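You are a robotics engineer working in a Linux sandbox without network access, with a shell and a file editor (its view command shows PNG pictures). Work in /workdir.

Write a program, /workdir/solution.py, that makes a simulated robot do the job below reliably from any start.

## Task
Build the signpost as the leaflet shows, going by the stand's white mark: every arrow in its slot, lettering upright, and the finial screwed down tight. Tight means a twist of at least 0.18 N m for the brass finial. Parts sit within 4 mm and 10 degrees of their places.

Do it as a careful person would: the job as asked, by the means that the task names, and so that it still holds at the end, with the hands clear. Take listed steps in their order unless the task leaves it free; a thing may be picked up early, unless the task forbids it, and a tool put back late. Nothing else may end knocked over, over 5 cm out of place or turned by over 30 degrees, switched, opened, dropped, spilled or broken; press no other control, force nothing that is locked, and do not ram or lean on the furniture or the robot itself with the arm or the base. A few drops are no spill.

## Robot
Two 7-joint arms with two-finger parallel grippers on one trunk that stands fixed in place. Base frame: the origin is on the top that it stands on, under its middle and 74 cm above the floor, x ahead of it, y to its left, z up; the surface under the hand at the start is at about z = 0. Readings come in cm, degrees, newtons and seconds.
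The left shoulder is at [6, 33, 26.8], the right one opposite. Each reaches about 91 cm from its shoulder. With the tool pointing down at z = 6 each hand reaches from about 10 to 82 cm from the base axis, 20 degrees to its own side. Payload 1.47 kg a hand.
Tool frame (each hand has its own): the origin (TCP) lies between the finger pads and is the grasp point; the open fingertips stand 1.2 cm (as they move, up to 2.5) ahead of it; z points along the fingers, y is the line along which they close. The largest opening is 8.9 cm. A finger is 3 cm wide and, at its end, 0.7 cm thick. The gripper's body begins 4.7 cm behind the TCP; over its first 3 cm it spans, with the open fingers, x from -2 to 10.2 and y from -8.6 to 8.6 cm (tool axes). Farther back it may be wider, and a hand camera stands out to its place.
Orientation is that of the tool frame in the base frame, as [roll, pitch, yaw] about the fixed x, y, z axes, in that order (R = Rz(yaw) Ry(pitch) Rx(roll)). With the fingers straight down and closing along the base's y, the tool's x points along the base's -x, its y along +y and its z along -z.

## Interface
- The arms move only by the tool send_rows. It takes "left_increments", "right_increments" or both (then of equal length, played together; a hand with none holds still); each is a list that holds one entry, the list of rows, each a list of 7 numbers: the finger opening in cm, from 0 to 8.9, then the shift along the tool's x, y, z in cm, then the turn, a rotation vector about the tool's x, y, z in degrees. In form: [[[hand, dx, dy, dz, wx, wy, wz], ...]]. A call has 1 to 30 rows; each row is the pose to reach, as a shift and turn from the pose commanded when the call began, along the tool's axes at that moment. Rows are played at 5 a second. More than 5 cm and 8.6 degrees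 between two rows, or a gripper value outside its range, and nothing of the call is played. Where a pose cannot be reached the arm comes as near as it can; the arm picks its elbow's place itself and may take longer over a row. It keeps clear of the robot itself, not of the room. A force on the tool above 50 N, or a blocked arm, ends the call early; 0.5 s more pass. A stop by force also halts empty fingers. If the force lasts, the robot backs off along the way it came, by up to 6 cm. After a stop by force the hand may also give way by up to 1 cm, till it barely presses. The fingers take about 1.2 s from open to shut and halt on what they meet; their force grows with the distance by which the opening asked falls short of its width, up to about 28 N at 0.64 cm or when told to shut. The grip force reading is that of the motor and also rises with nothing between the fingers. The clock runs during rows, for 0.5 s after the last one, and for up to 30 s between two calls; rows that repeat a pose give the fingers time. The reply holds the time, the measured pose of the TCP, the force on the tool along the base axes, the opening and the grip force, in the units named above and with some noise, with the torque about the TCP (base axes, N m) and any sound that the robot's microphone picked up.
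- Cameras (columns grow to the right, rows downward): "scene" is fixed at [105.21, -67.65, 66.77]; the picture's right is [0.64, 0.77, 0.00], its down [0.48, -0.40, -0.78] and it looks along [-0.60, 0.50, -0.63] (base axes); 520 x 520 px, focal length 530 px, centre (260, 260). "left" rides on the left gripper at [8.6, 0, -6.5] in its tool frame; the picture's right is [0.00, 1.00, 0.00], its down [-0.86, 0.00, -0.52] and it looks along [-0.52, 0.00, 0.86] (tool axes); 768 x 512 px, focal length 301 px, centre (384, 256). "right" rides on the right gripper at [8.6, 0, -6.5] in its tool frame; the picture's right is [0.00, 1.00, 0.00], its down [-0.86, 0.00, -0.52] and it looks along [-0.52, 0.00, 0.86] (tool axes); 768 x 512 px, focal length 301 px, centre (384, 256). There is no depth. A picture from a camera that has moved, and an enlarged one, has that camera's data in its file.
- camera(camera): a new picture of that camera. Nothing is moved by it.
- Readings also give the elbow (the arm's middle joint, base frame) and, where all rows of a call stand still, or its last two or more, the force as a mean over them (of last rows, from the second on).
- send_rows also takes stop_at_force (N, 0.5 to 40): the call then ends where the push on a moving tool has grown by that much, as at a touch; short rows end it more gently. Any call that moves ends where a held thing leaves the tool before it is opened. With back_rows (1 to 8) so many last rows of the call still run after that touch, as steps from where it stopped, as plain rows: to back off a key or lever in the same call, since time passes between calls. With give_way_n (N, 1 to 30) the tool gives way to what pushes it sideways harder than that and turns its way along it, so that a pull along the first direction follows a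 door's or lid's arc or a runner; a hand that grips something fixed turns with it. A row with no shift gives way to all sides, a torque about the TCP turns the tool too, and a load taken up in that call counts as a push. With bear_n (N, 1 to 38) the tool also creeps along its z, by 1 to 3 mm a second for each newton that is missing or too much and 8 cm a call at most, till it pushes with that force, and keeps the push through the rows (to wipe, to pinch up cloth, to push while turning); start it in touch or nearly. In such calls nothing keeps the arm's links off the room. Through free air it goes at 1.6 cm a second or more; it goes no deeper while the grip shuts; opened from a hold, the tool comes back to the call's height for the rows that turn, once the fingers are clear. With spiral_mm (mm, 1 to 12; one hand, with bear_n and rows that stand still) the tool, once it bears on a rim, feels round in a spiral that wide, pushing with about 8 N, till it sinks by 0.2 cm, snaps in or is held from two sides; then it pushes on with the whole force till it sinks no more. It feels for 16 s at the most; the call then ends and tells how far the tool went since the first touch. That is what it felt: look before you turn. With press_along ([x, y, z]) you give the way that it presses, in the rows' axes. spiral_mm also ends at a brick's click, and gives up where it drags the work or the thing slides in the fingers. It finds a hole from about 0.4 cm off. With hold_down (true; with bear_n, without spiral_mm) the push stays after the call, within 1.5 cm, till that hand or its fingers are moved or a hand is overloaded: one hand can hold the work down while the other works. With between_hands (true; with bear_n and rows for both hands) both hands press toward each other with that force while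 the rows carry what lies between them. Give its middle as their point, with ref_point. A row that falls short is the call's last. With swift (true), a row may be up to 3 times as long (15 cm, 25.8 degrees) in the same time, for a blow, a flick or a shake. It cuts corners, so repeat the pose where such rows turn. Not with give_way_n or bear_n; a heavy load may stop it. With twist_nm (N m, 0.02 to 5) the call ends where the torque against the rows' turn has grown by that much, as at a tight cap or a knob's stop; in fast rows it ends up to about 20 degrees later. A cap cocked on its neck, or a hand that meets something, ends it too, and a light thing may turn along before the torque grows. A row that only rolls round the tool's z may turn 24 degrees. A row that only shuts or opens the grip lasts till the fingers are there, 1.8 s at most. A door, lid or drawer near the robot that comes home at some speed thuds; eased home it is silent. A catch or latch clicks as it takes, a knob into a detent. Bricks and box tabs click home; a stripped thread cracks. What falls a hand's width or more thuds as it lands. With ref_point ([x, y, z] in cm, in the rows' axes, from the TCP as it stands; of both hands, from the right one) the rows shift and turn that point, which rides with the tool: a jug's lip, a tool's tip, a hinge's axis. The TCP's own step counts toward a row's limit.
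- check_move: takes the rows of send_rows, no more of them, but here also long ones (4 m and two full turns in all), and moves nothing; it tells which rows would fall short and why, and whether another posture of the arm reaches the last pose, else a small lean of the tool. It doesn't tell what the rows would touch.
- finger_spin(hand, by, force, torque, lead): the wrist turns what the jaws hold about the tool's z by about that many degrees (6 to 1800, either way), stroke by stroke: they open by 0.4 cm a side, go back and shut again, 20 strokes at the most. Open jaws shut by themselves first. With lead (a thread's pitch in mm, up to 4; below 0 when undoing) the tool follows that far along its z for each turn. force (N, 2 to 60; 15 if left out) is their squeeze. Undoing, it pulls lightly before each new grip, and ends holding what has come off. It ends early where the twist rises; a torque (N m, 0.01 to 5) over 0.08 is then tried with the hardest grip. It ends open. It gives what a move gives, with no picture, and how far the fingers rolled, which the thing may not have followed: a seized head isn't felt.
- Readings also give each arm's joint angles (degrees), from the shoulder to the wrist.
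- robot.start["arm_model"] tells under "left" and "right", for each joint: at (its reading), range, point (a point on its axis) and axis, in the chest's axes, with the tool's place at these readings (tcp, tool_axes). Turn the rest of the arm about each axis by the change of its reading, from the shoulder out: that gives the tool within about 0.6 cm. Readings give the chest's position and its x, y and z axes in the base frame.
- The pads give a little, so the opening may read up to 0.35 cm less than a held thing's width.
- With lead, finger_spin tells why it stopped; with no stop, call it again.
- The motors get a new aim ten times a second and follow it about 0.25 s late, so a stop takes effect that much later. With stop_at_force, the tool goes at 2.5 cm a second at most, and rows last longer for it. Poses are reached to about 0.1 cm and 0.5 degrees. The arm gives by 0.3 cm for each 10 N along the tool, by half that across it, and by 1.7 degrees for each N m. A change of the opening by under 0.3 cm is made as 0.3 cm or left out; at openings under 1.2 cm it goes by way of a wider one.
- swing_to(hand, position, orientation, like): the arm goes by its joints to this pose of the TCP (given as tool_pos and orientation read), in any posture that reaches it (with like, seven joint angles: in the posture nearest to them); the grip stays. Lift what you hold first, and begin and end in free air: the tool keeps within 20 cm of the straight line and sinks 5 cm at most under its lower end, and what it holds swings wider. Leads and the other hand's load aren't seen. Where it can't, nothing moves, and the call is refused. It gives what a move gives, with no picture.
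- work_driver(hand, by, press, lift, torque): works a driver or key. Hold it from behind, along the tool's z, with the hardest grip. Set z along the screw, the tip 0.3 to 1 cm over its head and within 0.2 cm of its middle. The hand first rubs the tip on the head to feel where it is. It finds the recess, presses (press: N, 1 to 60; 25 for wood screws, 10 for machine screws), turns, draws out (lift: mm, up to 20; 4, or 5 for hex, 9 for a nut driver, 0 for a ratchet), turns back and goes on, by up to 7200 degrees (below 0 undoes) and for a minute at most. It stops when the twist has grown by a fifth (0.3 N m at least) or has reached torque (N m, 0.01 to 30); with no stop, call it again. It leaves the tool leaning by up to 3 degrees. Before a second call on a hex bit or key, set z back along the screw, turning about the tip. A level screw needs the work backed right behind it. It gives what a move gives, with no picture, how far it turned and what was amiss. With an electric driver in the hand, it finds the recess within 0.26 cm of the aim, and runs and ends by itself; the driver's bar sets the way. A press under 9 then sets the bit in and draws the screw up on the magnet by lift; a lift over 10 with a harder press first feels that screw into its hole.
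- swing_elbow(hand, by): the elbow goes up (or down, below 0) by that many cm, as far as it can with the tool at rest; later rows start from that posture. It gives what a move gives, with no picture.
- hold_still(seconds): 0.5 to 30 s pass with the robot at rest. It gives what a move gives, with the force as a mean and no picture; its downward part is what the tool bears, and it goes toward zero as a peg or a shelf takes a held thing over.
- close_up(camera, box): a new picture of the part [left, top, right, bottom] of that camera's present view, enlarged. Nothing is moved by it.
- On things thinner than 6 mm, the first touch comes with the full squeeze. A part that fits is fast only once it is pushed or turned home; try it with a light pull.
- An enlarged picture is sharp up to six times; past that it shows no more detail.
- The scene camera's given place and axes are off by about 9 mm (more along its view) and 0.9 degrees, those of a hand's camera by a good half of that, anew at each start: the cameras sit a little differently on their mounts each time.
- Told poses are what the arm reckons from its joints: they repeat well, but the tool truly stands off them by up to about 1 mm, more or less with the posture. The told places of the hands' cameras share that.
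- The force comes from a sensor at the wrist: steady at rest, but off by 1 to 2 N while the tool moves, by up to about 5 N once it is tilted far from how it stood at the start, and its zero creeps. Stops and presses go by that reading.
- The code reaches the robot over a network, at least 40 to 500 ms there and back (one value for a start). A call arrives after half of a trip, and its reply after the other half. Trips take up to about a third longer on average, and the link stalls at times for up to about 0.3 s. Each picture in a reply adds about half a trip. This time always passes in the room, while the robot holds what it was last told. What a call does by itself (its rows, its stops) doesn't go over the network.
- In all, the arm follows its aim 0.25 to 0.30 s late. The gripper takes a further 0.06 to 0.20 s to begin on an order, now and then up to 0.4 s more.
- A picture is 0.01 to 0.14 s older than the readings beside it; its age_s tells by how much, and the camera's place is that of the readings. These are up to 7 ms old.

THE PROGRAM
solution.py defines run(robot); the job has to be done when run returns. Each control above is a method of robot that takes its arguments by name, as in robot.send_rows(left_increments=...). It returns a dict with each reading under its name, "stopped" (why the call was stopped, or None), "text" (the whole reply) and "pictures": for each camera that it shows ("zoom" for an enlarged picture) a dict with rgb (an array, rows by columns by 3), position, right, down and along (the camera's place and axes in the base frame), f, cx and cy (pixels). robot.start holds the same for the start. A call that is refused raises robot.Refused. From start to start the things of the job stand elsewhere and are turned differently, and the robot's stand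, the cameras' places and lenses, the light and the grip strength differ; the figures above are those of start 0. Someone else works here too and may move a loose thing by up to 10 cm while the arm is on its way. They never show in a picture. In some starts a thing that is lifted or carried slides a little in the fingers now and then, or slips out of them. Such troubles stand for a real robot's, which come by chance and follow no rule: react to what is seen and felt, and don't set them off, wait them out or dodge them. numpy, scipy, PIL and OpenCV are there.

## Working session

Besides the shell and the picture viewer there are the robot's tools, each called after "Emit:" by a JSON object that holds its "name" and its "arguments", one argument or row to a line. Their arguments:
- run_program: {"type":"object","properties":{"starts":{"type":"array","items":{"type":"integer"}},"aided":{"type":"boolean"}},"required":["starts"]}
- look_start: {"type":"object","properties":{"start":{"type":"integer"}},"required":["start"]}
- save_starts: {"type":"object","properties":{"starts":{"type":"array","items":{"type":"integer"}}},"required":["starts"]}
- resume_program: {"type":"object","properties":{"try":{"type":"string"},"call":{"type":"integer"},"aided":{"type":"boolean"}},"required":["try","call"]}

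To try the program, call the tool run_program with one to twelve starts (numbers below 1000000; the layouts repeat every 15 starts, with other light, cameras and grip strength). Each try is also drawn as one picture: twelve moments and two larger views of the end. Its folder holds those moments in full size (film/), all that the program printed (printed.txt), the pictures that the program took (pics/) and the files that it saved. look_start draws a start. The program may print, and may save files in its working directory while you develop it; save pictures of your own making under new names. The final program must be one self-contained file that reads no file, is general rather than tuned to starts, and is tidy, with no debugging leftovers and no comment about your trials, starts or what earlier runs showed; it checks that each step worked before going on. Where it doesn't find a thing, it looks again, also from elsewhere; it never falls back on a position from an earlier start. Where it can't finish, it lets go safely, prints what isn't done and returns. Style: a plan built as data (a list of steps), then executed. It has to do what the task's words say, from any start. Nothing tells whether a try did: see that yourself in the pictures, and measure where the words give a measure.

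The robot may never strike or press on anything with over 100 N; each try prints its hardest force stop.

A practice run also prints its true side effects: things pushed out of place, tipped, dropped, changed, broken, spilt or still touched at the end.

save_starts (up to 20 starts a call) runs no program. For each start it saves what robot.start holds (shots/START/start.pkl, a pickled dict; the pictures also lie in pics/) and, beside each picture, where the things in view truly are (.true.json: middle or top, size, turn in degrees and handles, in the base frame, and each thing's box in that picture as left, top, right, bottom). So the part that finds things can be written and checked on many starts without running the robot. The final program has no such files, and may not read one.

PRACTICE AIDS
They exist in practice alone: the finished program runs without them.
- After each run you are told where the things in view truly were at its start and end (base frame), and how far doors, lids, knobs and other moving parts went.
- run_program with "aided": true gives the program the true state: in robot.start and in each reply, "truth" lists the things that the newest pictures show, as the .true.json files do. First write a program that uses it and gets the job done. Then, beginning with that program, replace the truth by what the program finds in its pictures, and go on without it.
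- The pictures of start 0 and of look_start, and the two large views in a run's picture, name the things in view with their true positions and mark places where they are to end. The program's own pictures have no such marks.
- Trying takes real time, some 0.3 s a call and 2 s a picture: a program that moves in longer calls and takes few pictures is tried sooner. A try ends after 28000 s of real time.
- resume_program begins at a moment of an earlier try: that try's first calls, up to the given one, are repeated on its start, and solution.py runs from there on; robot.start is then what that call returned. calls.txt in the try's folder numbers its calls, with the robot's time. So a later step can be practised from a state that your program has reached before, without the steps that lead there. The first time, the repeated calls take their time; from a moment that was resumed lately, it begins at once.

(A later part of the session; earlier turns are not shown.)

View /workdir/dev/a.png

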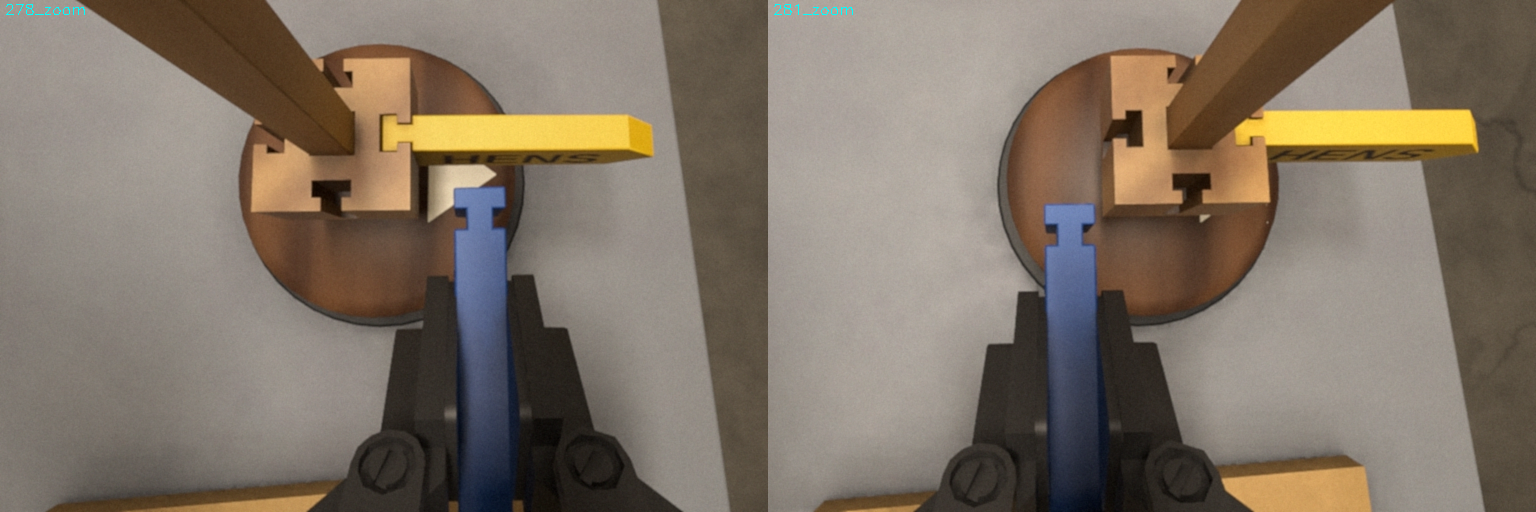

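```bash
cd /workdir; cat runs/034_start*/log.txt runs/03[01]_start*/log.txt 2>/dev/null | grep '^socket' | awk '{print $2}' | sort -n | uniq -c | tr '\n' ';'; echo; cat runs/034_start*/log.txt runs/03[01]_start*/log.txt 2>/dev/null | grep '^accept' | awk '{print $3}' | sort -n | uniq -c | tr '\n' ';'; echo; grep -v '^[0-9 ]' runs/034_start114/log.txt | grep -n -B14 -A8 "TROUBLE" | cut -c1-200 | head -120
```

```text
      1 0.33;      1 0.34;      3 0.36;      1 0.37;      1 0.39;      1 0.48;      1 0.49;      1 0.66;      2 0.67;      4 0.68;      2 0.69;      2 0.7;      9 0.71;      8 0.72;     12 0.73;     11 0.74;     17 0.75;     17 0.76;     22 0.77;     32 0.78;     39 0.79;     50 0.8;     31 0.81;     44 0.82;     52 0.83;     40 0.84;     28 0.85;     35 0.86;     21 0.87;     16 0.88;     20 0.89;     13 0.9;      5 0.91;      3 0.92;
      2 0.01;      1 0.02;      7 0.03;     12 0.04;     11 0.05;     11 0.06;     24 0.07;     16 0.08;     17 0.09;     18 0.1;     13 0.11;     15 0.12;      6 0.13;     10 0.14;      5 0.15;     10 0.16;      4 0.17;      6 0.18;      6 0.19;      6 0.2;     12 0.21;      2 0.22;      7 0.23;      5 0.24;      4 0.25;      9 0.26;      7 0.27;      3 0.28;      3 0.29;      3 0.3;      4 0.31;      6 0.32;      3 0.33;      2 0.34;      1 0.35;      2 0.37;      3 0.38;      2 0.39;      1 0.4;      3 0.41;      1 0.43;      1 0.44;      2 0.45;      2 0.46;      1 0.47;      1 0.48;      2 0.51;      1 0.53;      1 0.54;      1 0.55;      1 0.56;      1 0.58;      1 0.62;      1 0.63;      1 0.66;      1 1.08;
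51-hold yellow arrow 2 0.85 158 [-0.04  0.1  -0.01 -0.21  0.03 -0.21] loose 0.85 [-0.04  0.1  -0.01 -0.21  0.03 -0.21]
52-socket 0.79 535 [ 0.01 -0.02  0.04 -0.01  0.01  0.04]
53-RIM [-0.07 -0.03 -0.04 -0.31  0.1  -0.11] [-0.4  0.6  0.9]
54-hold yellow arrow 1 0.87 45 [-0.01  0.11 -0.02 -0.07 -0.08  0.01] loose 0.87 [-0.01  0.11 -0.02 -0.07 -0.08  0.01]
55-FELT [-0.03 -0.04 -0.18 -0.38  1.67 -0.67] [-0.2  0.2  0.8]
56-SEATED [-0.01  0.   -0.22 -0.36  1.79 -0.63] [-0.3 -0.2  0.8] [-0.05 -0.07  0.03]
57-STRAIGHT 0.05797140654038495 -1.1686114597802038 [ 0.01  0.05 -0.02 -0.14  0.    0.06] [0.1 0.2 0.8]
58-left yellow arrow 0.95 72 [-0.03 -0.03  0.07  0.7  -0.84 -0.04]
59-accept 0.95 0.05 1.0
60-#### saved s3 after call 192
61-==== blue arrow at 9.3 cm [ 68.11 -32.21   3.02] 2.3290397437821406 ('right', False, False)
62-sight blue arrow 0.88 183 [-0.03 -0.01 -0.01 -0.02  0.04  0.05]
63-grip 1.2 1.2 28.5
64-hold blue arrow 1 0.89 57 [-0.03  0.04 -0.02 -0.07 -0.03  0.06] loose 0.89 [-0.03  0.04 -0.02 -0.07 -0.03  0.06]
65:TROUBLE blue arrow at 9.3 cm the blue arrow can't be put in its place as it is held
66-hold blue arrow 1 0.85 57 [-0.03  0.04 -0.02 -0.03  0.02 -0.03] loose 0.88 [-0.14  0.04  0.1   0.05 -0.5   0.04]
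67-left blue arrow 0.77 90 [ 0.01 -0.01  0.01 -0.02 -0.07 -0.13]
68-==== blue arrow at 9.3 cm [ 43.58 -26.74   1.3 ] 2.259304447874682 ('right', False, False)
69-stand 0.76 168 [ 0.05 -0.03  0.   -0.    0.    0.1 ]
70-sight blue arrow 0.83 183 [ 0.01 -0.01  0.   -0.    0.    0.02]
71-grip 1.2 1.2 27.9
72-hold blue arrow 1 0.82 67 [-0.    0.03  0.    0.06  0.02 -0.2 ] loose 0.82 [-0.    0.03  0.    0.06  0.02 -0.2 ]
73:TROUBLE blue arrow at 9.3 cm the blue arrow can't be put in its place as it is held
74-hold blue arrow 1 0.86 57 [-0.    0.03  0.    0.04 -0.   -0.12] loose 0.86 [-0.    0.03  0.    0.04 -0.   -0.12]
75-left blue arrow 0.77 88 [-0.03 -0.03 -0.01 -0.03  0.01 -0.07]
76-==== blue arrow at 9.3 cm [ 43.73 -26.63   1.3 ] 2.9064998529190302 ('right', False, False)
77-stand 0.76 188 [-0.06  0.03 -0.    0.   -0.    0.12]
78-sight blue arrow 0.82 183 [ 0.01  0.01 -0.   -0.02 -0.01 -0.07]
79-grip 1.2 1.2 27.8
80-hold blue arrow 1 0.84 82 [-0.    0.04  0.    0.03 -0.02 -0.26] loose 0.84 [-0.    0.04  0.    0.03 -0.02 -0.26]
81-hold blue arrow 1 0.84 81 [-0.    0.03  0.    0.07 -0.03 -0.18] loose 0.84 [-0.    0.03  0.    0.07 -0.03 -0.18]
```

```bash
cd /workdir && cat dev/src/60_planner.py
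```

```text
# ---------------------------------------------------------------- choosing grasps and ways

SAFE = 28.5                 # above this height the hand is clear of everything on the table
SPARE = 0.9                 # how much wider than a thing the fingers open
PAD_HALF, PAD_LENGTH = 1.5, 3.6
WOUND_BACK = 105            # how far the wrist is turned back before it starts the finial on its thread


def slanting_grip(angle):
    """The zone and the attitudes for fingers that close on a lying finial's ball and rim, at an angle to its axis."""
    frame = turn(x=90 - angle)
    (_, near, ball), (_, far, rim) = apply(inv(frame), [(0, 0, BALL_AT), (0, -1.1, -1.65)])
    zone = box((-0.5, 0.5), (far, near + BALL_RADIUS), (min(ball, rim) - 0.4, max(ball, rim) + 0.4))
    return moved(frame, [zone])[0], [turn(z=yaw - heading((lying @ frame)[:3, 1])) @ lying
                                     for lying in (turn(y=ON_SIDE), turn(y=-ON_SIDE)) for yaw in (90, -90)]


# How each kind is grasped: the least area to cover, what that costs, the zone that the pads may press on,
# and the attitudes in which the fingers come down on it and close along y.
GRIP_ZONES = [
    ("arrow", 0.8, 0, box((-3.7, 3.4), (-0.6, 0.6), (-1.3, 1.3)),
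     [turn(z=yaw) @ turn(x=roll) for yaw in (0, 180) for roll in (0, 90, 180, 270)]),
    ("block", 2.5, 0, box((-2.5, 2.5), (-2.5, 2.5), (-1.7, 1.7)), [turn(), turn(y=180)]),
    ("collar", 2.0, 0, box((-1.5, 1.5), (-1.5, 1.5), (-2.0, 2.0)), [turn()]),
    ("roof", 0.75, 0, box((-0.8, 0.8), (-2.9, 2.9), (-0.7, 0.2)), [turn(), turn(y=180)]),
    ("finial", 0.93, 0, box((-0.5, 0.5), (-1.32, 1.32), (-0.13, 0.87)), [turn(), turn(y=ON_SIDE), turn(y=-ON_SIDE)]),
    ("finial", 0.93, 0, box((-0.5, 0.5), (-0.5, 0.5), (-1.65, 1.69)), [turn(x=90), turn(x=-90)]),
    ("finial", 1.05, 12, *slanting_grip(20)),
    ("finial", 1.15, 12, *slanting_grip(40)),
    ("finial", 1.8, 12, *slanting_grip(60)),
]
# The turns that leave each kind as it is.
SYMMETRIES = {
    "arrow": [turn()],
    "block": [turn(z=yaw) for yaw in range(0, 360, 90)],
    "collar": [turn(z=yaw) @ turn(x=roll) for yaw in range(0, 360, 90) for roll in (0, 180)],
    "roof": [turn(z=yaw) for yaw in range(0, 360, 15)],
    "finial": [turn(z=yaw) for yaw in range(0, 360, 15)],
}
# How each kind may be set down for a new grasp: its attitude, the turns to try, and what that costs.
STAGINGS = {
    "arrow": [(turn(), range(0, 360, 30), 4), (turn(y=-90), range(0, 360, 30), 6),
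              *((turn(x=roll), range(0, 360, 60), 4) for roll in (90, -90, 180))],
    "block": [(turn(), (0, 30, 60), 4), (turn(y=90), range(0, 360, 45), 4), (turn(y=180), (0, 45), 4)],
    "collar": [(turn(), (0, 30, 60), 4), (turn(y=90), range(0, 180, 45), 4)],
    "roof": [(turn(), (0,), 4), (turn(y=90), range(0, 360, 45), 8), (turn(y=180), (0,), 4)],
    "finial": [(turn(), (0,), 4), (turn(y=ON_SIDE), range(0, 360, 45), 6)],
}


@dataclass
class Grasps:
    """Ways to hold a thing: the tool's poses in its frame, its width there, and how poor each hold is."""
    tools: np.ndarray
    widths: np.ndarray
    costs: np.ndarray


@lru_cache(maxsize=None)
def grasps(kind):
    found, surface = [], skin(SHAPES[kind].bulk, 1.0)
    for least, price, zone, rest in [(*entry[1:4], resting(kind, attitude))
                                     for entry in GRIP_ZONES if entry[0] == kind for attitude in entry[4]]:
        middle, half = rest @ zone[0], zone[1]
        across = np.argmax(np.abs(middle[1, :3]))
        width = round(2 * half[across], 2)
        lines = [[0.0] if axis == across else np.arange(0.05 - h, h, 0.1) for axis, h in enumerate(half)]
        face = apply(middle, np.stack(np.meshgrid(*lines), -1).reshape(-1, 3))
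        tip, stride = finger_tip(width), 0.3 + 0.13 * half[0]
        work = apply(rest, [-4.5 * (kind == "arrow"), 0, 0])
        for lean, gap, along in itertools.product(np.arange(-75, 53, 7.5), (0.2, 0.35, 0.9, 1.6), range(-5, 6)):
            height = gap + PAD_HALF * abs(np.sin(np.radians(lean)))
            tool = shift(along * stride, 0, height) @ downward(0, lean) @ shift(z=-tip)
            x, _, z = apply(inv(tool), face).T
            patch = face[(np.abs(x) < PAD_HALF) & (z < tip) & (z > tip - PAD_LENGTH)]
            if 0.01 * len(patch) < least:
                continue
            if distances(apply(inv(tool) @ rest, surface), hand_boxes(width + SPARE)[4:]).min() > 0.3:
                spread, lever = np.sqrt(patch.var(0).sum()), abs(patch[:, 0].mean() - work[0])
                found.append((inv(rest) @ tool, width, price + 1.5 / spread + 0.25 * lever))
    tools, widths, costs = map(np.array, zip(*found))
    return Grasps(tools, widths, costs - costs.min())


def pushes(thing, way):
    """Ways to push a thing that way with a finger, from behind it or astride it; the poses are in the base frame."""
    frame = shift(*thing.at[:2], thing.low) @ turn(z=way)
    hull = apply(inv(frame) @ thing.pose, thing.shape.hull)
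    (back, _, _), (front, flank, top) = hull.min(0), hull.max(0)
    stances = [(0.0, back - 2.2)] + [(round(front - back, 1), (front + back) / 2)] * int(front - back < 6)
    found = []
    for (width, middle), share, side, lean, aside in itertools.product(
            stances, (0.25, 0.55, 0.78), (-90, 90), (0, 12, -12, 25, -30, 45, 60), (0, -0.8, 0.8, -1.6, 1.6)):
        corner = shift(np.clip(lean / 20, -PAD_HALF, PAD_HALF), 0, finger_tip(width + SPARE))
        tool = frame @ shift(middle, aside, share * top) @ downward(side, lean) @ inv(corner)
        if abs(aside) < flank + 0.35:
            found.append((tool, width, 3 * share + abs(lean) / 12 + 2 * abs(aside) + (width == 0)))
    return Grasps(*map(np.array, zip(*found)))


class Relief:
    """The height of everything on the table, widened by each of some margins."""

    CELL, CORNER, SIZE = 0.15, np.array([-45.0, -100.0]), np.array([1050, 1200])
    MARGINS = (0.15, 0.3, 0.6, 1.2)

    def __init__(self, boxes):
        self.heights = np.zeros(self.SIZE, np.float32)
        for part in boxes:
            ends = self.cells(corners([part]))
            rows, columns = (slice(low, high + 1) for low, high in zip(ends.min(0), ends.max(0)))
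            enter, leave = crossing(self.spots(np.mgrid[rows, columns], 200), -UP, *part)
            self.heights[rows, columns] = np.maximum(self.heights[rows, columns], (enter < leave) * (200 - enter))
        self.layers = [self.widened(self.heights, margin) + margin for margin in self.MARGINS]

    def cells(self, points):
        return np.clip(((points[..., :2] - self.CORNER) / self.CELL).astype(int), 0, self.SIZE - 1)

    def spots(self, cells, height):
        x, y = (self.CORNER[axis] + (cells[axis] + 0.5) * self.CELL for axis in (0, 1))
        return np.stack([x, y, 0 * x + height], -1)

    def over(self, points):
        """The heights of what is above or below the points."""
        return self.heights[tuple(self.cells(points).T)]

    def widened(self, heights, margin):
        size = 2 * round(margin / self.CELL) + 1
        return cv2.dilate(heights, cv2.getStructuringElement(cv2.MORPH_ELLIPSE, (size, size)))

    def margins(self, poses, points):
        """For each of the poses, how many of the margins the points keep."""
        points = points @ np.swapaxes(poses[:, :3, :3], 1, 2) + poses[:, None, :3, 3]
        cells = self.cells(points) @ [self.SIZE[1], 1]
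        return sum((points[..., 2] >= layer.ravel()[cells]).all(1) for layer in self.layers)

    def crowding(self, tools, width):
        """What it costs that the hand, open and shut, comes near to other things at each of its poses."""
        fingers, body = np.array([np.inf, 2.0, 0.1, 0, 0]), np.array([np.inf, np.inf, 3.0, 0.7, 0])
        wide, shut = hand_boxes(width + SPARE), hand_boxes(width)
        ends = np.r_[skin(wide[:4], 0.4), skin(shut[:4:2], 0.6)]
        costs = np.zeros(len(tools))
        for points, prices, share in ((corners(wide[:4]), fingers, 1e-3), (corners(wide[4:]), body, 1e-3),
                                      (ends, fingers, 1), (skin(wide[4:], 1.1), body, 1)):
            live = np.flatnonzero(costs < np.inf)
            for batch in np.array_split(live, len(live) // 100 + 1):
                costs[batch] += share * prices[self.margins(tools[batch], points)]
        return costs


@dataclass
class Route:
    """A way between the free air and a pose of the tool: the high pose, its posture, and the poses below it."""
    high: np.ndarray
    joints: np.ndarray
    above: np.ndarray
    near: np.ndarray
    tool: np.ndarray


@dataclass
class Place:
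    """Where a thing is or may be put, and what each grasp costs there: by arm, symmetry and grasp."""
    pose: np.ndarray
    tools: np.ndarray
    costs: np.ndarray
    price: float = 0.0

    def strike(self, arm, tool, blame=0.0):
        """Rules out the poses of an arm's tool that are like this one; the blame adds to the costs of those near."""
        aside = norm(self.tools[..., :3, 3] - tool[:3, 3], axis=-1)
        turned = np.abs(self.tools[..., :3, :3] - tool[:3, :3]).max((-1, -2))
        self.costs[arm] += blame * (aside < 6) * (1 + 2 * (turned < 0.4))
        self.costs[arm, (aside < 1.6) & (turned < 0.08)] = np.inf


@dataclass
class Leg:
    """One move of a thing: the arm, its route, and the thing's width and pose in the fingers."""
    arm: Arm
    route: Route
    width: float
    hold: np.ndarray
    stage: np.ndarray           # where it is left; None if it goes to its seat
    pushed: bool = False
    spare: float = SPARE


class Planner:
    """Plans how the arms can take one thing somewhere, with everything else where it is."""

    def __init__(self, arms, scene, thing, barred):
        self.arms, self.scene, self.thing, self.barred = arms, scene, thing, barred
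        self.room = scene.tall(thing)
        bases = [part for arm in arms for part in moved(shift(*arm.pivots[0, :2]), disc(9, 0, 3) + disc(7.5, 0, 34))]
        self.relief = Relief(scene.bulk(thing) + bases)
        self.routes, self.stages = {}, []

    def place(self, pose, holds, price=0.0, seat=False):
        kind = self.thing.kind
        tools = (pose @ np.array(SYMMETRIES[kind]))[:, None] @ holds.tools
        leans = np.degrees(np.arccos(np.clip(-tools[..., 2, 2], -1, 1)))
        costs = np.where((leans < 78) & (np.abs(tools[..., 2, 1]) < 0.6), (leans / 60) ** 2, np.inf)
        costs += 6 * np.abs(tools[..., 2, 1])
        if seat and kind == "arrow":
            sight = tools[..., :3, :3] @ CAMERA_AT + tools[..., :3, 3] - apply(pose, [-4.5, 0, 0])
            costs += 2 * np.arccos(sight[..., 2] / norm(sight, axis=-1)) + np.where(holds.widths > 2, np.inf, 0)
            costs += 6 * (sight @ pose[:3, 0] < -1.2) * (pose[2, 3] < POST_TOP - BLOCK_HEIGHT)
        strains = np.array([arm.strain(tools) for arm in self.arms])
        if seat and kind == "finial":
            costs[(leans > 6) | (norm(tools[..., :2, 3] - pose[:2, 3], axis=-1) > 0.25)] = np.inf
            strains += [2 - 2 * tools[..., :3, 0] @ level(heading(pose[:3, 3] - arm.pivots[1]) + WOUND_BACK)
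                        for arm in self.arms]
        for width in set(holds.widths):
            live = (costs + strains.min(0) < np.inf) & (holds.widths == width)
            costs[live] += self.relief.crowding(tools[live], width)
        return self.unbarred(Place(pose, tools, costs + strains, price))

    def unbarred(self, place):
        for arm, tool in self.barred:
            place.strike(self.arms.index(arm), tool, 0.5)
        return place

    def route(self, arm, tool, width, hold):
        """A way up from a pose of the tool with the thing in the fingers, or None."""
        near = shift(*3.5 * unit(UP - tool[2, 1] * tool[:3, 1])) @ tool
        above = shift(z=5) @ near
        points = np.r_[skin(hand_boxes(width + SPARE), 1.1), apply(hold, skin(self.thing.shape.bulk, 1.0))]
        rise = max(SAFE - apply(above, points)[:, 2].min(), 0)
        inward = unit((arm.pivots[1] - tool[:3, 3]) * [1, 1, 0])
        for joints in arm.postures(tool):
            joints = arm.follow([tool, near, above], joints, self.room)
            for pull in (0, 8, 16, -8, 26) if joints is not None else ():
                path = np.array([shift(*share * (pull * inward + rise * UP)) @ above
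                                 for share in np.linspace(0, 1, 21)[1:]])
                if pull and self.relief.margins(path, points).min() < 3:
                    continue
                upper = arm.follow(path[3::4], joints, self.room)
                if upper is not None:
                    return Route(path[-1], upper, above, near, tool)
        return None

    def confirm(self, place, holds, arm, grasp):
        """The route for the best way to use a grasp at a place; if there is none, poses like it are struck out."""
        tool = place.tools[np.argmin(place.costs[arm, :, grasp]), grasp]
        key = arm, tool.round(2).tobytes()
        if key not in self.routes:
            self.routes[key] = self.route(self.arms[arm], tool, holds.widths[grasp], inv(holds.tools[grasp]))
        if self.routes[key] is None:
            place.strike(arm, tool)
        return self.routes[key]

    def chain(self, start, stages, goal, holds):
        """The cost and the first leg of the cheapest way from the start, by way of three stages at most."""
        places = [start, *stages, goal]
        prices = np.array([np.inf] + [stage.price for stage in stages] + [np.inf])
        effort = np.array([arm.reluctance for arm in self.arms])[:, None] + holds.costs
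        ease = np.array([place.costs.min(1).ravel() for place in places])
        while True:
            carrying, onto, tables = ease[-1], np.full(ease.shape[1], len(places) - 1), []
            for _ in range(4 if stages else 1):
                totals = ease + carrying + effort.ravel()
                tables.append((totals.min(1), totals.argmin(1), onto))
                totals = ease + (tables[-1][0] + prices)[:, None]
                carrying, onto = totals.min(0), totals.argmin(0)
            depth = int(np.argmin([table[0][0] for table in tables]))
            if tables[depth][0][0] == np.inf:
                return np.inf, None
            at, stops = 0, []
            for _, choices, onto in tables[depth::-1]:
                stops += [(at, choices[at]), (onto[choices[at]], choices[at])]
                at = stops[-1][0]
            routes = []
            for at, choice in stops:
                routes.append(self.confirm(places[at], holds, *divmod(choice, len(holds.costs))))
                if routes[-1] is None:
                    ease[at] = places[at].costs.min(1).ravel()
                    break
            else:
                arm, grasp = divmod(stops[0][1], len(holds.costs))
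                stage = places[stops[1][0]].pose if depth else None
                hold = inv(routes[0].tool) @ start.pose
                return tables[depth][0][0], Leg(self.arms[arm], routes[0], holds.widths[grasp], hold, stage)

    def free_spots(self, count):
        """Level places between the boards, the stand and the leaflet, as far as can be from other things."""
        relief, ground = self.relief, self.scene.all("board", "stand", "leaflet")
        known = np.zeros(relief.SIZE, np.uint8)
        rim = relief.cells(np.concatenate([apply(thing.pose, thing.shape.hull) for thing in ground]))
        cv2.fillConvexPoly(known, cv2.convexHull(np.int32(rim[:, ::-1])), 1)
        spots = relief.spots(np.indices(relief.SIZE), relief.heights)
        on_board = np.abs(relief.heights - BOARD_TOP) < 0.1
        flat = np.maximum(away(~on_board), away((relief.heights > 0.1) | (known == 0))) * relief.CELL > 5.2
        room = np.minimum(away(relief.heights > BOARD_TOP + 0.3), 0.6 * away(relief.heights > 8)) * relief.CELL
        stretch = np.abs(norm(spots[..., :2] - self.arms[0].pivots[1, :2], axis=-1) - 46)
        merit = np.where(flat, np.minimum(room, 12) - 0.2 * stretch, -np.inf)
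        for _ in range(count):
            best = np.unravel_index(np.argmax(merit), merit.shape)
            if merit[best] > -np.inf:
                yield spots[best]
            merit[norm(spots - spots[best], axis=-1) < 14] = -np.inf

    def stagings(self):
        """The poses in which the thing may be set down, each with its price."""
        kind = self.thing.kind
        return [(shift(*spot) @ turn(z=yaw) @ resting(kind, attitude), price + 0.2 * rank)
                for rank, spot in enumerate(self.free_spots(2))
                for attitude, yaws, price in STAGINGS[kind] for yaw in yaws]

    def carry_from(self, pose, goal, holds):
        """The cost and the first leg of the way from a pose with nothing over it; an arrow may be tipped a little."""
        kind = self.thing.kind
        if self.relief.over(apply(pose, 0.95 * skin(self.thing.shape.bulk, 0.5))).max() > FOOT_TOP + COLLAR_HEIGHT:
            return np.inf, None
        for angle in (0, 7, -7, 15, -15, 24, -24) if kind == "arrow" else (0,):
            tipped, wider = resting(kind, pose @ turn(x=angle), lowest(kind, pose)), 0.06 * max(abs(angle) - 12, 0)
            if tipped[2, 3] < pose[2, 3] + 0.22:
                start = self.place(tipped, replace(holds, widths=holds.widths + wider))
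                cost, leg = self.chain(start, [], goal, holds)
                if cost > 9 and start.costs.min() < np.inf:
                    self.stages = self.stages or [self.place(stage, holds, price) for stage, price in self.stagings()]
                    cost, leg = self.chain(start, self.stages, goal, holds)
                if leg:
                    return cost, replace(leg, spare=SPARE + wider)
        return np.inf, None

    def can_slide(self, way, length):
        """Whether the thing can slide that way: over free and level ground, and not toward the table's edge."""
        thing, boards = self.thing, [part for board in self.scene.all("board") for part in board.bulk]
        steps = np.arange(1, length + 0.5, 0.5)[:, None] * level(way)
        body = (apply(thing.pose, 0.8 * skin(thing.shape.bulk, 1.0)) + steps[:, None]).reshape(-1, 3)
        front = min(corners(boards).dot(BEHIND).min(), 0) if boards else 0
        return (distances(body + 0.2 * UP, self.scene.bulk(thing)).min() > 0
                and (thing.low < BOARD_TOP / 2 or distances(body * [1, 1, 0] + UP, boards).max() < 0)
                and (thing.at + steps[-1]) @ BEHIND >= min(front + 3, thing.at @ BEHIND))

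    def push(self, way, length):
        """The cost and the leg that push the thing that way."""
        thing, relief, run = self.thing, self.relief, shift(*length * level(way))
        if not self.can_slide(way, length):
            return np.inf, None
        ways = pushes(thing, way)
        costs = np.array([ways.costs + 0.5 * length + arm.reluctance for arm in self.arms])
        for tools in (ways.tools, run @ ways.tools):
            costs += [arm.strain(tools) for arm in self.arms]
            for width in set(ways.widths):
                costs[:, ways.widths == width] += relief.crowding(tools[ways.widths == width], width)
        place = self.unbarred(Place(thing.pose, ways.tools, costs))
        while costs.min() < np.inf:
            index, choice = np.unravel_index(np.argmin(costs), costs.shape)
            arm, tool, width = self.arms[index], ways.tools[choice], ways.widths[choice]
            route = self.route(arm, tool, width, inv(tool) @ thing.pose)
            if route and arm.follow([route.above, tool, run @ tool], route.joints, self.room) is not None:
                return costs.min(), Leg(arm, route, width, inv(tool) @ thing.pose, run @ thing.pose, pushed=True)
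            place.strike(index, tool)
        return np.inf, None

    def awkwardness(self, pose):
        """How badly a thing at that pose lies: near to tall things, or far from the arms."""
        reach = min(norm(pose[:2, 3] - arm.pivots[1, :2]) for arm in self.arms)
        return max(15 - distances(apply(pose, self.thing.shape.hull), self.room).mean(), 0) + max(reach - 60, 0)

    def next_leg(self, seat):
        """The first move on the thing's way to its seat, or None; what can't be grasped is pushed clear first."""
        pose, holds = self.thing.pose, grasps(self.thing.kind)
        goal = self.place(seat, holds, seat=True)
        least, best = self.carry_from(pose, goal, holds)
        ways = heading(pose[:3, np.argmin(np.abs(pose[2, :3]))]) + np.arange(0, 360, 90)
        if self.thing.kind in ("finial", "roof"):
            ways = heading(BEHIND) + np.arange(0, 360, 22.5)
        for way, length in itertools.product(ways, (2.8, 5, 8, 14)) if best is None else ():
            cost, leg = self.push(way, length)
            if leg:
                worst = 50 + 3 * self.awkwardness(leg.stage)
                landings = (shift(*slack * level(way)) @ leg.stage for slack in (0, -1))
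                cost += sum(min(self.carry_from(landing, goal, holds)[0], worst) for landing in landings) / 2
            if cost < least:
                least, best = cost, leg
        self.cost = least
        return best

    def way_down(self, arm, poses):
        """The route that takes the thing in the arm's fingers to the best of the poses, or None."""
        holds = Grasps(inv(arm.hold)[None], np.array([arm.span]), np.zeros(1))
        places, index = [self.place(pose, holds) for pose in poses], self.arms.index(arm)
        while True:
            place = min(places, key=lambda place: place.costs[index].min())
            if place.costs[index].min() == np.inf:
                return None
            route = self.confirm(place, holds, index, 0)
            if route:
                return route
```

```bash
cd /workdir && for f in runs/034_start*/log.txt; do grep -v '^[0-9 ]' $f | grep -A1 '^left' | grep -v '^--' | paste - - | awk -v f=$f '{n=NF; if ($(n-1)>0.24) print f, $0}' | sed 's/runs.034_start//; s/.log.txt//' | cut -c1-150; done; cat dev/scn.py; cat dev/nolog.py; cat dev/t_build.py
```

```text
112 left collar 0.8 72 [-0.02 -0.03  0.55 -1.52  0.37 -0.4 ]	accept 0.8 0.62 1.2
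112 left red arrow 0.86 100 [ 0.05 -0.07 -0.2  -0.11 -0.33  0.45]	accept 0.86 0.37 0.3
112 left white arrow 0.68 153 [-0.05 -0.09  0.05 -6.65 -0.18  0.06]	==== white arrow at 16.1 cm [28.67 11.19  6.44] 5.6008163775140405 ('left', False,
112 left pink arrow 0.83 102 [ 0.04  0.01 -0.34 -0.31 -0.71 -0.09]	accept 0.83 0.44 0.9
112 left finial 0.67 76 [ 0.12 -0.28 -0.04  2.66  0.18 14.93]	==== finial at 24.0 cm [25.79  9.14  2.98] 6.666859241478543 ('right', False, True)
112 left finial 0.79 50 [ 0.05  0.03 -0.07 -0.12 -0.27  0.  ]	==== finial at 24.0 cm [25.52  8.6   3.36] 0.02116064632408396 ('right', False, False)
112 left finial 0.77 51 [ 0.05 -0.01  0.04  0.22  0.14  0.01]	==== finial at 24.0 cm [25.68  8.82  3.35] 0.01913808248581677 ('right', False, False)
112 left finial 0.78 50 [ 0.09  0.01 -0.2  -0.16  0.01  0.  ]	==== finial at 24.0 cm [25.53  8.64  3.35] 0.020206788358693165 ('right', False, False)
114 left blue arrow 0.77 90 [ 0.01 -0.01  0.01 -0.02 -0.07 -0.13]	==== blue arrow at 9.3 cm [ 43.58 -26.74   1.3 ] 2.259304447874682 ('right', False, 
114 left blue arrow 0.77 88 [-0.03 -0.03 -0.01 -0.03  0.01 -0.07]	==== blue arrow at 9.3 cm [ 43.73 -26.63   1.3 ] 2.9064998529190302 ('right', False,
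114 left red arrow 0.85 112 [-0.04  0.01  0.    0.06 -0.15  0.03]	==== red arrow at 9.3 cm [ 43.75 -26.55   1.29] 2.787644606092917 ('right', False, F
114 left red arrow 0.84 74 [-0.   -0.03 -0.18 -0.31 -1.34  0.32]	accept 0.84 0.26 0.7
114 left pink arrow 0.8 105 [ 0.08  0.04 -0.19  2.67 -0.09  0.04]	accept 0.8 0.3 2.6
114 left black arrow 0.87 71 [-0.03 -0.1  -0.2  -0.11 -1.15 -0.74]	accept 0.87 0.32 0.7
114 left finial 0.78 52 [-0.    0.01 -0.09 -0.1  -0.2   0.  ]	==== finial at 24.0 cm [23.81 12.57  3.35] 0.027098092795279433 ('right', False, False)
114 left finial 0.68 73 [-0.18  0.03  0.3  -0.22 -0.9   0.  ]	accept 0.68 0.43 1.3
116 left block 0.88 168 [-0.1  -0.02  0.02  0.08 -0.28 -0.25]	accept 0.88 0.27 0.2
118 left yellow arrow 0.91 111 [ 0.01 -0.01 -0.   -0.05 -0.04  0.09]	==== yellow arrow at 9.3 cm [39.87 -1.52  1.29] 3.178422282617935 ('right', False
118 left white arrow 0.91 102 [ 0.03 -0.1  -0.11 -2.06  0.41  0.14]	accept 0.91 0.25 2.3
118 left purple arrow 0.88 94 [-0.05 -0.03  0.06  1.46 -0.91 -0.36]	accept 0.88 0.29 1.5
118 left black arrow 0.83 74 [-0.   -0.06 -0.21 -0.83 -1.57  0.05]	accept 0.83 0.41 1.2
118 left finial 0.79 73 [0.08 0.06 0.36 0.21 1.66 0.  ]	accept 0.79 0.27 1.3
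122 left white arrow 0.86 115 [-0.04 -0.1   0.04  0.22  0.19 -0.22]	==== white arrow at 16.1 cm [21.76 -4.4   6.44] 2.0813790359221898 ('right', False
122 left black arrow 0.89 78 [-0.04 -0.19 -0.11 -0.28  0.01 -0.21]	accept 0.89 0.25 0.3
122 left finial 0.76 83 [ 0.    0.04 -0.19 -2.31 -0.05  0.06]	==== finial at 24.0 cm [25.32 11.15  2.98] 6.518330095612832 ('right', False, True)
122 left finial 0.84 49 [-0.01 -0.05  0.04 -0.02 -0.3   0.  ]	==== finial at 24.0 cm [25.15 11.14  3.36] 0.007547700080442652 ('right', False, False)
122 left finial 0.76 73 [-0.24  0.08  0.3   0.31 -1.07  0.  ]	accept 0.76 0.28 1.1
140 left white arrow 0.88 100 [-0.    0.03 -0.08  0.61 -0.42 -0.17]	accept 0.88 0.25 1.0
140 left purple arrow 0.84 74 [ 0.11  0.08 -0.2   0.12 -2.44  0.73]	accept 0.84 0.46 1.1
140 left pink arrow 0.86 106 [ 0.08  0.01 -0.23  1.48  0.1   0.02]	accept 0.86 0.27 1.5
140 left finial 0.78 84 [-0.01  0.01 -0.01 -0.46 -0.1   0.16]	==== finial at 24.0 cm [25.45  9.7   2.97] 5.3379679526653545 ('right', False, True)
140 left finial 0.82 85 [ 0.03  0.03 -0.09  0.11  0.26  0.01]	==== finial at 24.0 cm [25.4   9.71  3.35] 0.00646126511065446 ('right', False, False)
"""load saved scenes: scene(L) -> Builder"""
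import sys; sys.path.insert(0,'/workdir/dev'); sys.path.insert(0,'/workdir')
from util import *
import solution
from solution import *
import __main__
for k in ('Scene','Thing'): setattr(__main__,k,getattr(solution,k))
np.set_printoptions(suppress=True,linewidth=200,precision=1)
class R: Refused=RuntimeError
def builder(L,path=None):
    r=R(); r.start=pickle.load(open(f"/workdir/shots/{L%15}/start.pkl",'rb')); w=Builder(r)
    d=pickle.load(open(path or f'/workdir/dev/scenes/L{L}.pkl','rb'))
    w.scene.things=[Thing(**t) for t in d['things']]
    for a,m in zip(w.arms,d['mounts']): a.mount=m
    return w
def log(*a): pass
def record(*a): pass
import traceback,os
def dump(w,name,robot):
    pickle.dump(dict(things=[vars(t) for t in w.scene.things],mounts=[a.mount for a in w.arms],fixed=w.fixed.mount,n=robot.n,grips=[a.grip for a in w.arms]),open(name+'.pkl','wb'))
    log('#### saved',name,'after call',robot.n)
def restore(w,path):
    d=pickle.load(open(path,'rb')); w.scene.things=[Thing(**t) for t in d['things']]; w.right.robot.n=d['n']
    w.fixed.mount=d.get('fixed')
    for a,m in zip(w.arms,d['mounts']): a.mount=m
    for a,m in zip(w.arms,d.get('grips',())): a.grip=m
def run(robot):
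    robot=Spy(robot); first=0; res=open('/workdir/dev/resume.txt').read().split(); trouble=None
    if 'arm_model' not in robot.start or robot.start['clock']>1:
        R=dict(pickle.load(open(f"/workdir/shots/{int(res[0].split('start')[1])%15}/start.pkl",'rb'))); w=Builder(Spy.__new__(Spy).init(robot,R)); w.right.readings.update({k:v for k,v in robot.start.items() if k not in('pictures','arm_model')})
        for a in w.arms: a.aim=a.pose=a.told_pose(); a.robot=robot
        first=int(res[1]); restore(w,f'/workdir/runs/{res[0]}/s{first}.pkl')
    else: w=Builder(robot); trouble=Astray('start')
    sv=w.survey
    def survey(): sv(); dump(w,f'v{robot.n}',robot); log('SURVEY lacks',{k:w.scene.lacking(k) for k in COUNTS if w.scene.lacking(k)},'mirages',[(m.kind,m.at) for m in w.scene.mirages])
    w.survey=survey
    try:
        for k,step in list(enumerate(make_plan()))[first:]:
            if not w.achieve(step,trouble): print('NOT DONE',step); break
            dump(w,f's{k+1}',robot); trouble=None
        w.finish()
    except Exception: log(traceback.format_exc()); print(traceback.format_exc()[-400:])
```

```bash
cd /workdir && cat dev/src/20_arm.py
```

```text
# ---------------------------------------------------------------- the arms

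WIDE = 8.9
SETTLE = 0.3                                # seconds for the arm to come to rest before a picture
CAMERA_AT = np.array([8.6, 0.0, -6.5])
SIGHT_LEAN = 14.0                           # from the tool's z to the middle of what the fingers leave in view
BEHIND = np.array([-0.707, -0.707, 0.0])    # the way from the robot to the wall at its back
BACK_ROOM = 30.0                            # how far that way a joint or a hand may go


class Trouble(Exception):
    """A step went wrong; it may be tried again."""
    weight = 3


class Astray(Trouble):
    """A thing is not where it was last seen."""


class Replan(Trouble):
    """The way that was planned won't do."""
    weight = 1


class Stuck(Trouble):
    """A part needs a new grasp to get into its place."""


@lru_cache(maxsize=None)
def hand_boxes(opening):
    """The gripper's shape in the tool's frame; the first ten boxes are the fingers, their ends first."""
    tip, gap = finger_tip(opening), opening / 2
    knuckle = 5.4 + 0.34 * opening
    ends, links = [], []
    for side in (-1, 1):
        ends += [box((-1.55, 1.55), (side * gap, side * (gap + 0.7)), (tip - 4.0, tip)),
                 box((-0.9, 0.9), (side * gap, side * (gap + 1.4)), (tip - 4.0, tip - 0.85))]
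        links += [box((-1.6, 1.6), (side * gap, side * (gap + 1.9)), (tip - 5.4, tip - 3.6)),
                  box((-1.6, 1.6), (side * min(gap, 3.0), side * (gap + 3.6)), (-5.5, tip - 5.2)),
                  box((-0.9, 0.9), (side * 4.0, side * knuckle), (-8.0, tip - 6.0))]
    body = [box((-2.5, 2.5), (-5.0, 5.0), (-8.0, -4.7)),
            box((-3.7, 3.7), (-5.0, 5.0), (-15.0, -8.0)),
            box((-4.2, 4.2), (-5.2, 5.2), (-24.0, -15.0)),
            box((-5.6, -3.0), (-1.7, 1.7), (-11.9, -8.2)),
            box((3.0, 8.0), (-1.0, 1.0), (-12.5, -8.5)),
            box((7.2, 10.8), (-2.2, 2.2), (-9.8, -6.6))]
    return ends + links + body


def finger_tip(opening):
    """How far the fingertips stand ahead of the TCP."""
    return float(np.interp(opening, [0, 1.2, 3, 5, 7, 8.9], [2.45, 2.47, 2.42, 2.2, 1.8, 1.2]))


def facing(eye, target, yaw):
    """The tool's pose in which its camera looks from the eye at the target and stands out toward yaw."""
    along = unit(target - eye)
    right = unit(np.cross(along, level(yaw)))
    pose = shift(*eye)
    pose[:3, :3] = np.c_[np.cross(right, along), right, along]
    return pose @ turn(y=SIGHT_LEAN) @ shift(*-CAMERA_AT)


class Camera:
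    """One of the robot's cameras."""

    def __init__(self, robot, name, readings):
        self.robot, self.name = robot, name
        self.lens = View(readings["pictures"][name], self)
        self.mount = None                       # how the camera sits off its told place, once that is measured

    def zoom(self, target, width):
        """A view that spans the width about a point, which is given in the same frame as the lens."""
        lens = self.lens
        pixel, depth = lens.project(target)
        size = np.clip(width * lens.f / depth / lens.size[0], 1 / 6, 1) * lens.size
        corner = np.clip(pixel - size / 2, 0, lens.size - size)
        reply = self.robot.close_up(camera=self.name, box=np.r_[corner, corner + size].round().tolist())
        return View(reply["pictures"]["zoom"], self)


class Arm(Camera):
    """One arm with the camera on its hand: its readings, its kinematics and its moves."""

    def __init__(self, robot, name, readings):
        super().__init__(robot, name, readings)
        self.readings = readings
        model = readings["arm_model"][name]
        chest = shift(*readings["chest position"])
        chest[:3, :3] = np.transpose(readings["chest axes"])
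        self.zero = np.array(model["at"])
        self.limits = np.array(model["range"])
        self.pivots = apply(chest, model["point"])
        self.axes = np.array(model["axis"]) @ chest[:3, :3].T
        self.axes /= norm(self.axes, axis=1, keepdims=True)
        tool = shift(*model["tcp"])
        tool[:3, :3] = np.transpose(model["tool_axes"])
        self.tool = chest @ tool
        self.pose = self.told_pose()            # where the tool is,
        self.aim = self.pose                    # and where it was last sent
        self.grip = WIDE
        self.route = None                       # the way by which the hand last went down
        self.load = None                        # the thing in the fingers,
        self.hold, self.span = None, 0.0        # its pose in the tool's frame, and its width between them
        self.taken = None                       # that pose, and its covariance, when the thing was taken
        self.lens.told = inv(self.pose) @ self.lens.told
        self.neighbour = []                     # the room that the other arm takes while it is parked

    def reading(self, name):
        return np.array(self.readings[f"{self.name}_{name}"], float)

    def told_pose(self):
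        pose = shift(*self.reading("tool_pos"))
        pose[:3, :3] = Rotation.from_euler("xyz", self.reading("orientation"), degrees=True).as_matrix()
        return pose

    @property
    def joints(self):
        return self.reading("joint angles")

    @property
    def opening(self):
        return float(self.reading("opening"))

    def forward(self, joints):
        """The tool's pose, and a point and the direction of each joint's axis."""
        link, pivots, axes = np.eye(4), [], []
        for pivot, axis, angle in zip(self.pivots, self.axes, np.radians(joints - self.zero)):
            pivots.append(link[:3, :3] @ pivot + link[:3, 3])
            axes.append(link[:3, :3] @ axis)
            step = np.eye(4)
            step[:3, :3] = cv2.Rodrigues(axis * angle)[0]
            step[:3, 3] = pivot - step[:3, :3] @ pivot
            link = link @ step
        return link @ self.tool, np.array(pivots), np.array(axes)

    def solve(self, pose, joints):
        """Joint angles near these that reach the pose with the elbow up and off the wall."""
        low, high = self.limits[:, 0] + 9.0, self.limits[:, 1] - 9.0
        low[:6], high[:5] = (-105, -75, -80, 27, -115, 14), (105, 100, 80, 170, 115)
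        joints = np.clip(joints, low, high)
        for count in range(40):
            tool, pivots, axes = self.forward(joints)
            twist = cv2.Rodrigues(pose[:3, :3] @ tool[:3, :3].T)[0].ravel()
            miss = np.r_[pose[:3, 3] - tool[:3, 3], 20 * twist]
            slopes = np.radians(np.r_[np.cross(axes, tool[:3, 3] - pivots).T, 20 * axes.T])
            back = pivots[3] @ BEHIND - BACK_ROOM
            backing = np.radians(np.cross(axes, pivots[3] - pivots) @ BEHIND) * (np.arange(7) < 3)
            beyond = joints - np.clip(joints, low, high)
            rows = np.r_[slopes, [backing * 0.2 * (back > 0)], np.diag(0.3 * (beyond != 0)),
                         [np.eye(7)[2] * 0.003], np.eye(7) * 0.012]
            wants = np.r_[miss, -0.2 * max(back, 0), -0.3 * beyond, -0.003 * joints[2], np.zeros(7)]
            step = np.linalg.solve(rows.T @ rows, rows.T @ wants)
            joints = joints + step * min(1.0, 25 / (np.abs(step).max() + 1e-9))
            if np.abs(step).max() < 0.1 or (count > 15 and norm(miss) > 3):
                break
        return joints if norm(miss) < 0.15 and back < 1.0 and np.abs(beyond).max() < 1.5 else None

    def postures(self, pose):
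        """Yields the usual postures that reach a pose, the least twisted wrist first."""
        way = pose[:3, 3] - 20 * pose[:3, 2] - self.pivots[0]
        seed = np.array([heading(way) * self.axes[0, 2], 0.0, 0.0, 100.0, 0.0, 80.0, 0.0])
        tool, _, axes = self.forward(seed)
        roll = (heading(pose[:3, 1]) - heading(tool[:3, 1])) * np.sign(axes[6, 2])
        roll = (roll + 180) % 360 - 180
        for seed[6] in [roll] + [roll - 360 * np.sign(roll)] * int(abs(roll) > 110):
            joints = self.solve(pose, seed)
            if joints is not None:
                yield joints

    def links(self, joints):
        """The ends of the arm's links from the shoulder to the wrist."""
        pivots = self.forward(joints)[1]
        return [(pivots[a], pivots[b]) for a, b in ((1, 3), (3, 5), (5, 6))]

    def bulk(self, joints, opening=WIDE):
        """The room that the arm takes, as boxes."""
        boxes = moved(self.forward(joints)[0], hand_boxes(opening))
        for start, end in [(self.pivots[0] * [1, 1, 0], self.pivots[0]), *self.links(joints)]:
            pose = shift(*start) @ turn(z=heading(end - start)) @ turn(y=np.degrees(np.arccos(unit(end - start)[2])))
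            boxes += moved(pose, [box((-5.5, 5.5), (-5.5, 5.5), (-3, norm(end - start) + 4))])
        return boxes

    def leeway(self, joints, room):
        """By how much the arm keeps off the wall, the robot and the other arm, and its links off the boxes."""
        bones = np.concatenate([np.linspace(*ends, 7) for ends in self.links(joints)])
        hand = apply(self.forward(joints)[0], corners(hand_boxes(3.0)[10:]))
        return min(distances(bones, room).min() - 7.5, distances(bones, self.neighbour).min() - 9.0,
                   distances(hand, self.neighbour).min() - 5.0,
                   3 * (BACK_ROOM + 1.5 - (np.r_[bones, hand] @ BEHIND).max()))

    def follow(self, poses, joints, room):
        """The posture at the last of the poses, if the arm can go through them clear of the boxes; else None."""
        for pose in poses:
            joints = self.solve(pose, joints)
            if joints is None or self.leeway(joints, room) < 0:
                return None
        return joints

    def strain(self, tools):
        """What it costs that the arm is folded or stretched at each of many poses; endless if out of reach."""
        wrist = apply(inv(self.tool), self.pivots[5])
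        length = norm(self.pivots[3] - self.pivots[1]) + norm(self.pivots[5] - self.pivots[3]) + norm(wrist[:2])
        stretch = norm(tools[..., :3, 3] + wrist[2] * tools[..., :3, 2] - self.pivots[1], axis=-1) / length
        return np.where(stretch < 1, ((stretch - 0.66) / 0.3) ** 2, np.inf)

    @property
    def reluctance(self):
        """What it costs to use this arm."""
        return 1.5 * (self.name == "left") + 2.0 * (self.mount is None)

    @property
    def load_pose(self):
        return self.pose @ self.hold

    @property
    def down(self):
        """The way down in the tool's axes."""
        return (-self.aim[2, :3]).tolist()

    @property
    def grips_load(self):
        return abs(self.opening - self.span) < 0.35

    def outline(self):
        """The corners of the hand and its load, in the tool's frame."""
        load = moved(self.hold, self.load.shape.bulk) if self.load else []
        return corners(hand_boxes(round(self.opening, 1)) + load)

    def note(self, reply):
        self.readings.update({key: value for key, value in reply.items() if key != "pictures"})
        self.pose = self.told_pose()
        return reply

    def rows_to(self, poses, stride=3.5):
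        """Rows that lead through the poses in straight lines, each with the pose that it reaches."""
        path, last = [], self.aim
        for pose in poses:
            step = to_step(inv(last) @ pose)
            count = int(max(1, np.ceil(norm(step[:3]) / stride), np.ceil(norm(step[3:]) / 7)))
            path += [last @ from_step(step * k / count) for k in range(1, count + 1)]
            last = pose
        return path

    def rows(self, path):
        rows = [[float(self.grip), *map(float, to_step(inv(self.aim) @ pose))] for pose in path]
        return {f"{self.name}_increments": [rows]}

    def move(self, *poses, stride=3.5, **options):
        """Goes through the poses; returns why it was stopped, or None."""
        path = self.rows_to(poses, stride)
        for first in range(0, len(path), 30):
            piece, before = path[first:first + 30], self.aim
            reply = self.note(self.robot.send_rows(**self.rows(piece), **options))
            self.aim = piece[-1]
            distance, angle = apart(self.aim, self.pose)
            if reply["stopped"]:
                self.aim = self.pose
                return reply["stopped"]
            if "out of reach" in reply["text"] and (distance > 0.5 or angle > 3):
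                self.aim = self.pose
                return "out of reach"
            if apart(before, self.aim)[0] > 2.0 and (distance > 0.1 or angle > 0.4):
                self.aim = self.aim @ from_step(0.7 * to_step(inv(self.aim) @ self.pose))
        return None

    def go(self, *poses, **options):
        """A move through free air."""
        stopped = self.move(*poses, **options)
        if stopped:
            raise (Replan if stopped == "out of reach" else Trouble)(f"the {self.name} arm was stopped: {stopped}")

    def swing_to(self, pose, joints):
        angles = Rotation.from_matrix(pose[:3, :3]).as_euler("xyz", degrees=True)
        reply = self.note(self.robot.swing_to(hand=self.name, position=pose[:3, 3].tolist(),
                                              orientation=angles.tolist(), like=joints.tolist()))
        self.aim = self.pose if reply["stopped"] else pose
        return reply["stopped"]

    def swing(self, pose, joints, splits=2):
        """Goes to a pose by the joints, in parts if need be; tells whether the robot found a way."""
        start, stopped = (self.pose, self.joints), None
        try:
            stopped = self.swing_to(pose, joints)
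            if stopped and (self.grips_load or not self.load):
                self.swing_to(*start)
        except self.robot.Refused:
            half = (self.joints + joints) / 2
            if not stopped:
                return (splits > 0 and self.swing(self.forward(half)[0], half, splits - 1)
                        and self.swing(pose, joints, splits - 1))
        if stopped:
            raise Trouble(f"the {self.name} arm was stopped: {stopped}")
        return True

    def swing_by(self, vias, pose, joints):
        return all(self.swing(self.forward(via)[0], via) for via in vias) and self.swing(pose, joints)

    def picture(self, target, width):
        """A view that spans the width about a point."""
        time.sleep(SETTLE)
        view = self.zoom(apply(inv(self.pose), target), width)
        self.pose = view.told @ inv(self.lens.told)
        view.blinds = moved(self.pose, hand_boxes(round(self.opening, 1))[:10]) + self.neighbour
        view.load = moved(self.pose @ self.hold, self.load.shape.bulk) if self.load else []
        return view

        self.grip = min(max(opening, 0.0), WIDE)
        self.note(self.robot.send_rows(**self.rows([self.aim] * 3)))

    def can_go(self, *poses):
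        reply = self.robot.check_move(**self.rows(self.rows_to(poses)))
        return f"{self.name} hand would fall short" not in reply["text"]

    def spin(self, angle, torque):
        """Screws down what is between the fingers, and keeps them low; returns why that was stopped, or None."""
        height = self.pose[2, 3]
        reply = self.note(self.robot.finger_spin(hand=self.name, by=angle, force=20, torque=torque, lead=10 * PITCH))
        self.aim, self.grip = self.pose, self.opening
        if self.pose[2, 3] > height + 0.1:
            self.move(shift(z=height - self.pose[2, 3]) @ self.aim)
        return reply["stopped"]

    def feel_down(self, force, radius):
        """Bears down, and feels round in a spiral where the load meets a rim."""
        self.note(self.robot.send_rows(**self.rows([self.aim] * 2), bear_n=force, spiral_mm=radius,
                                       press_along=self.down))
        self.aim = self.pose
```

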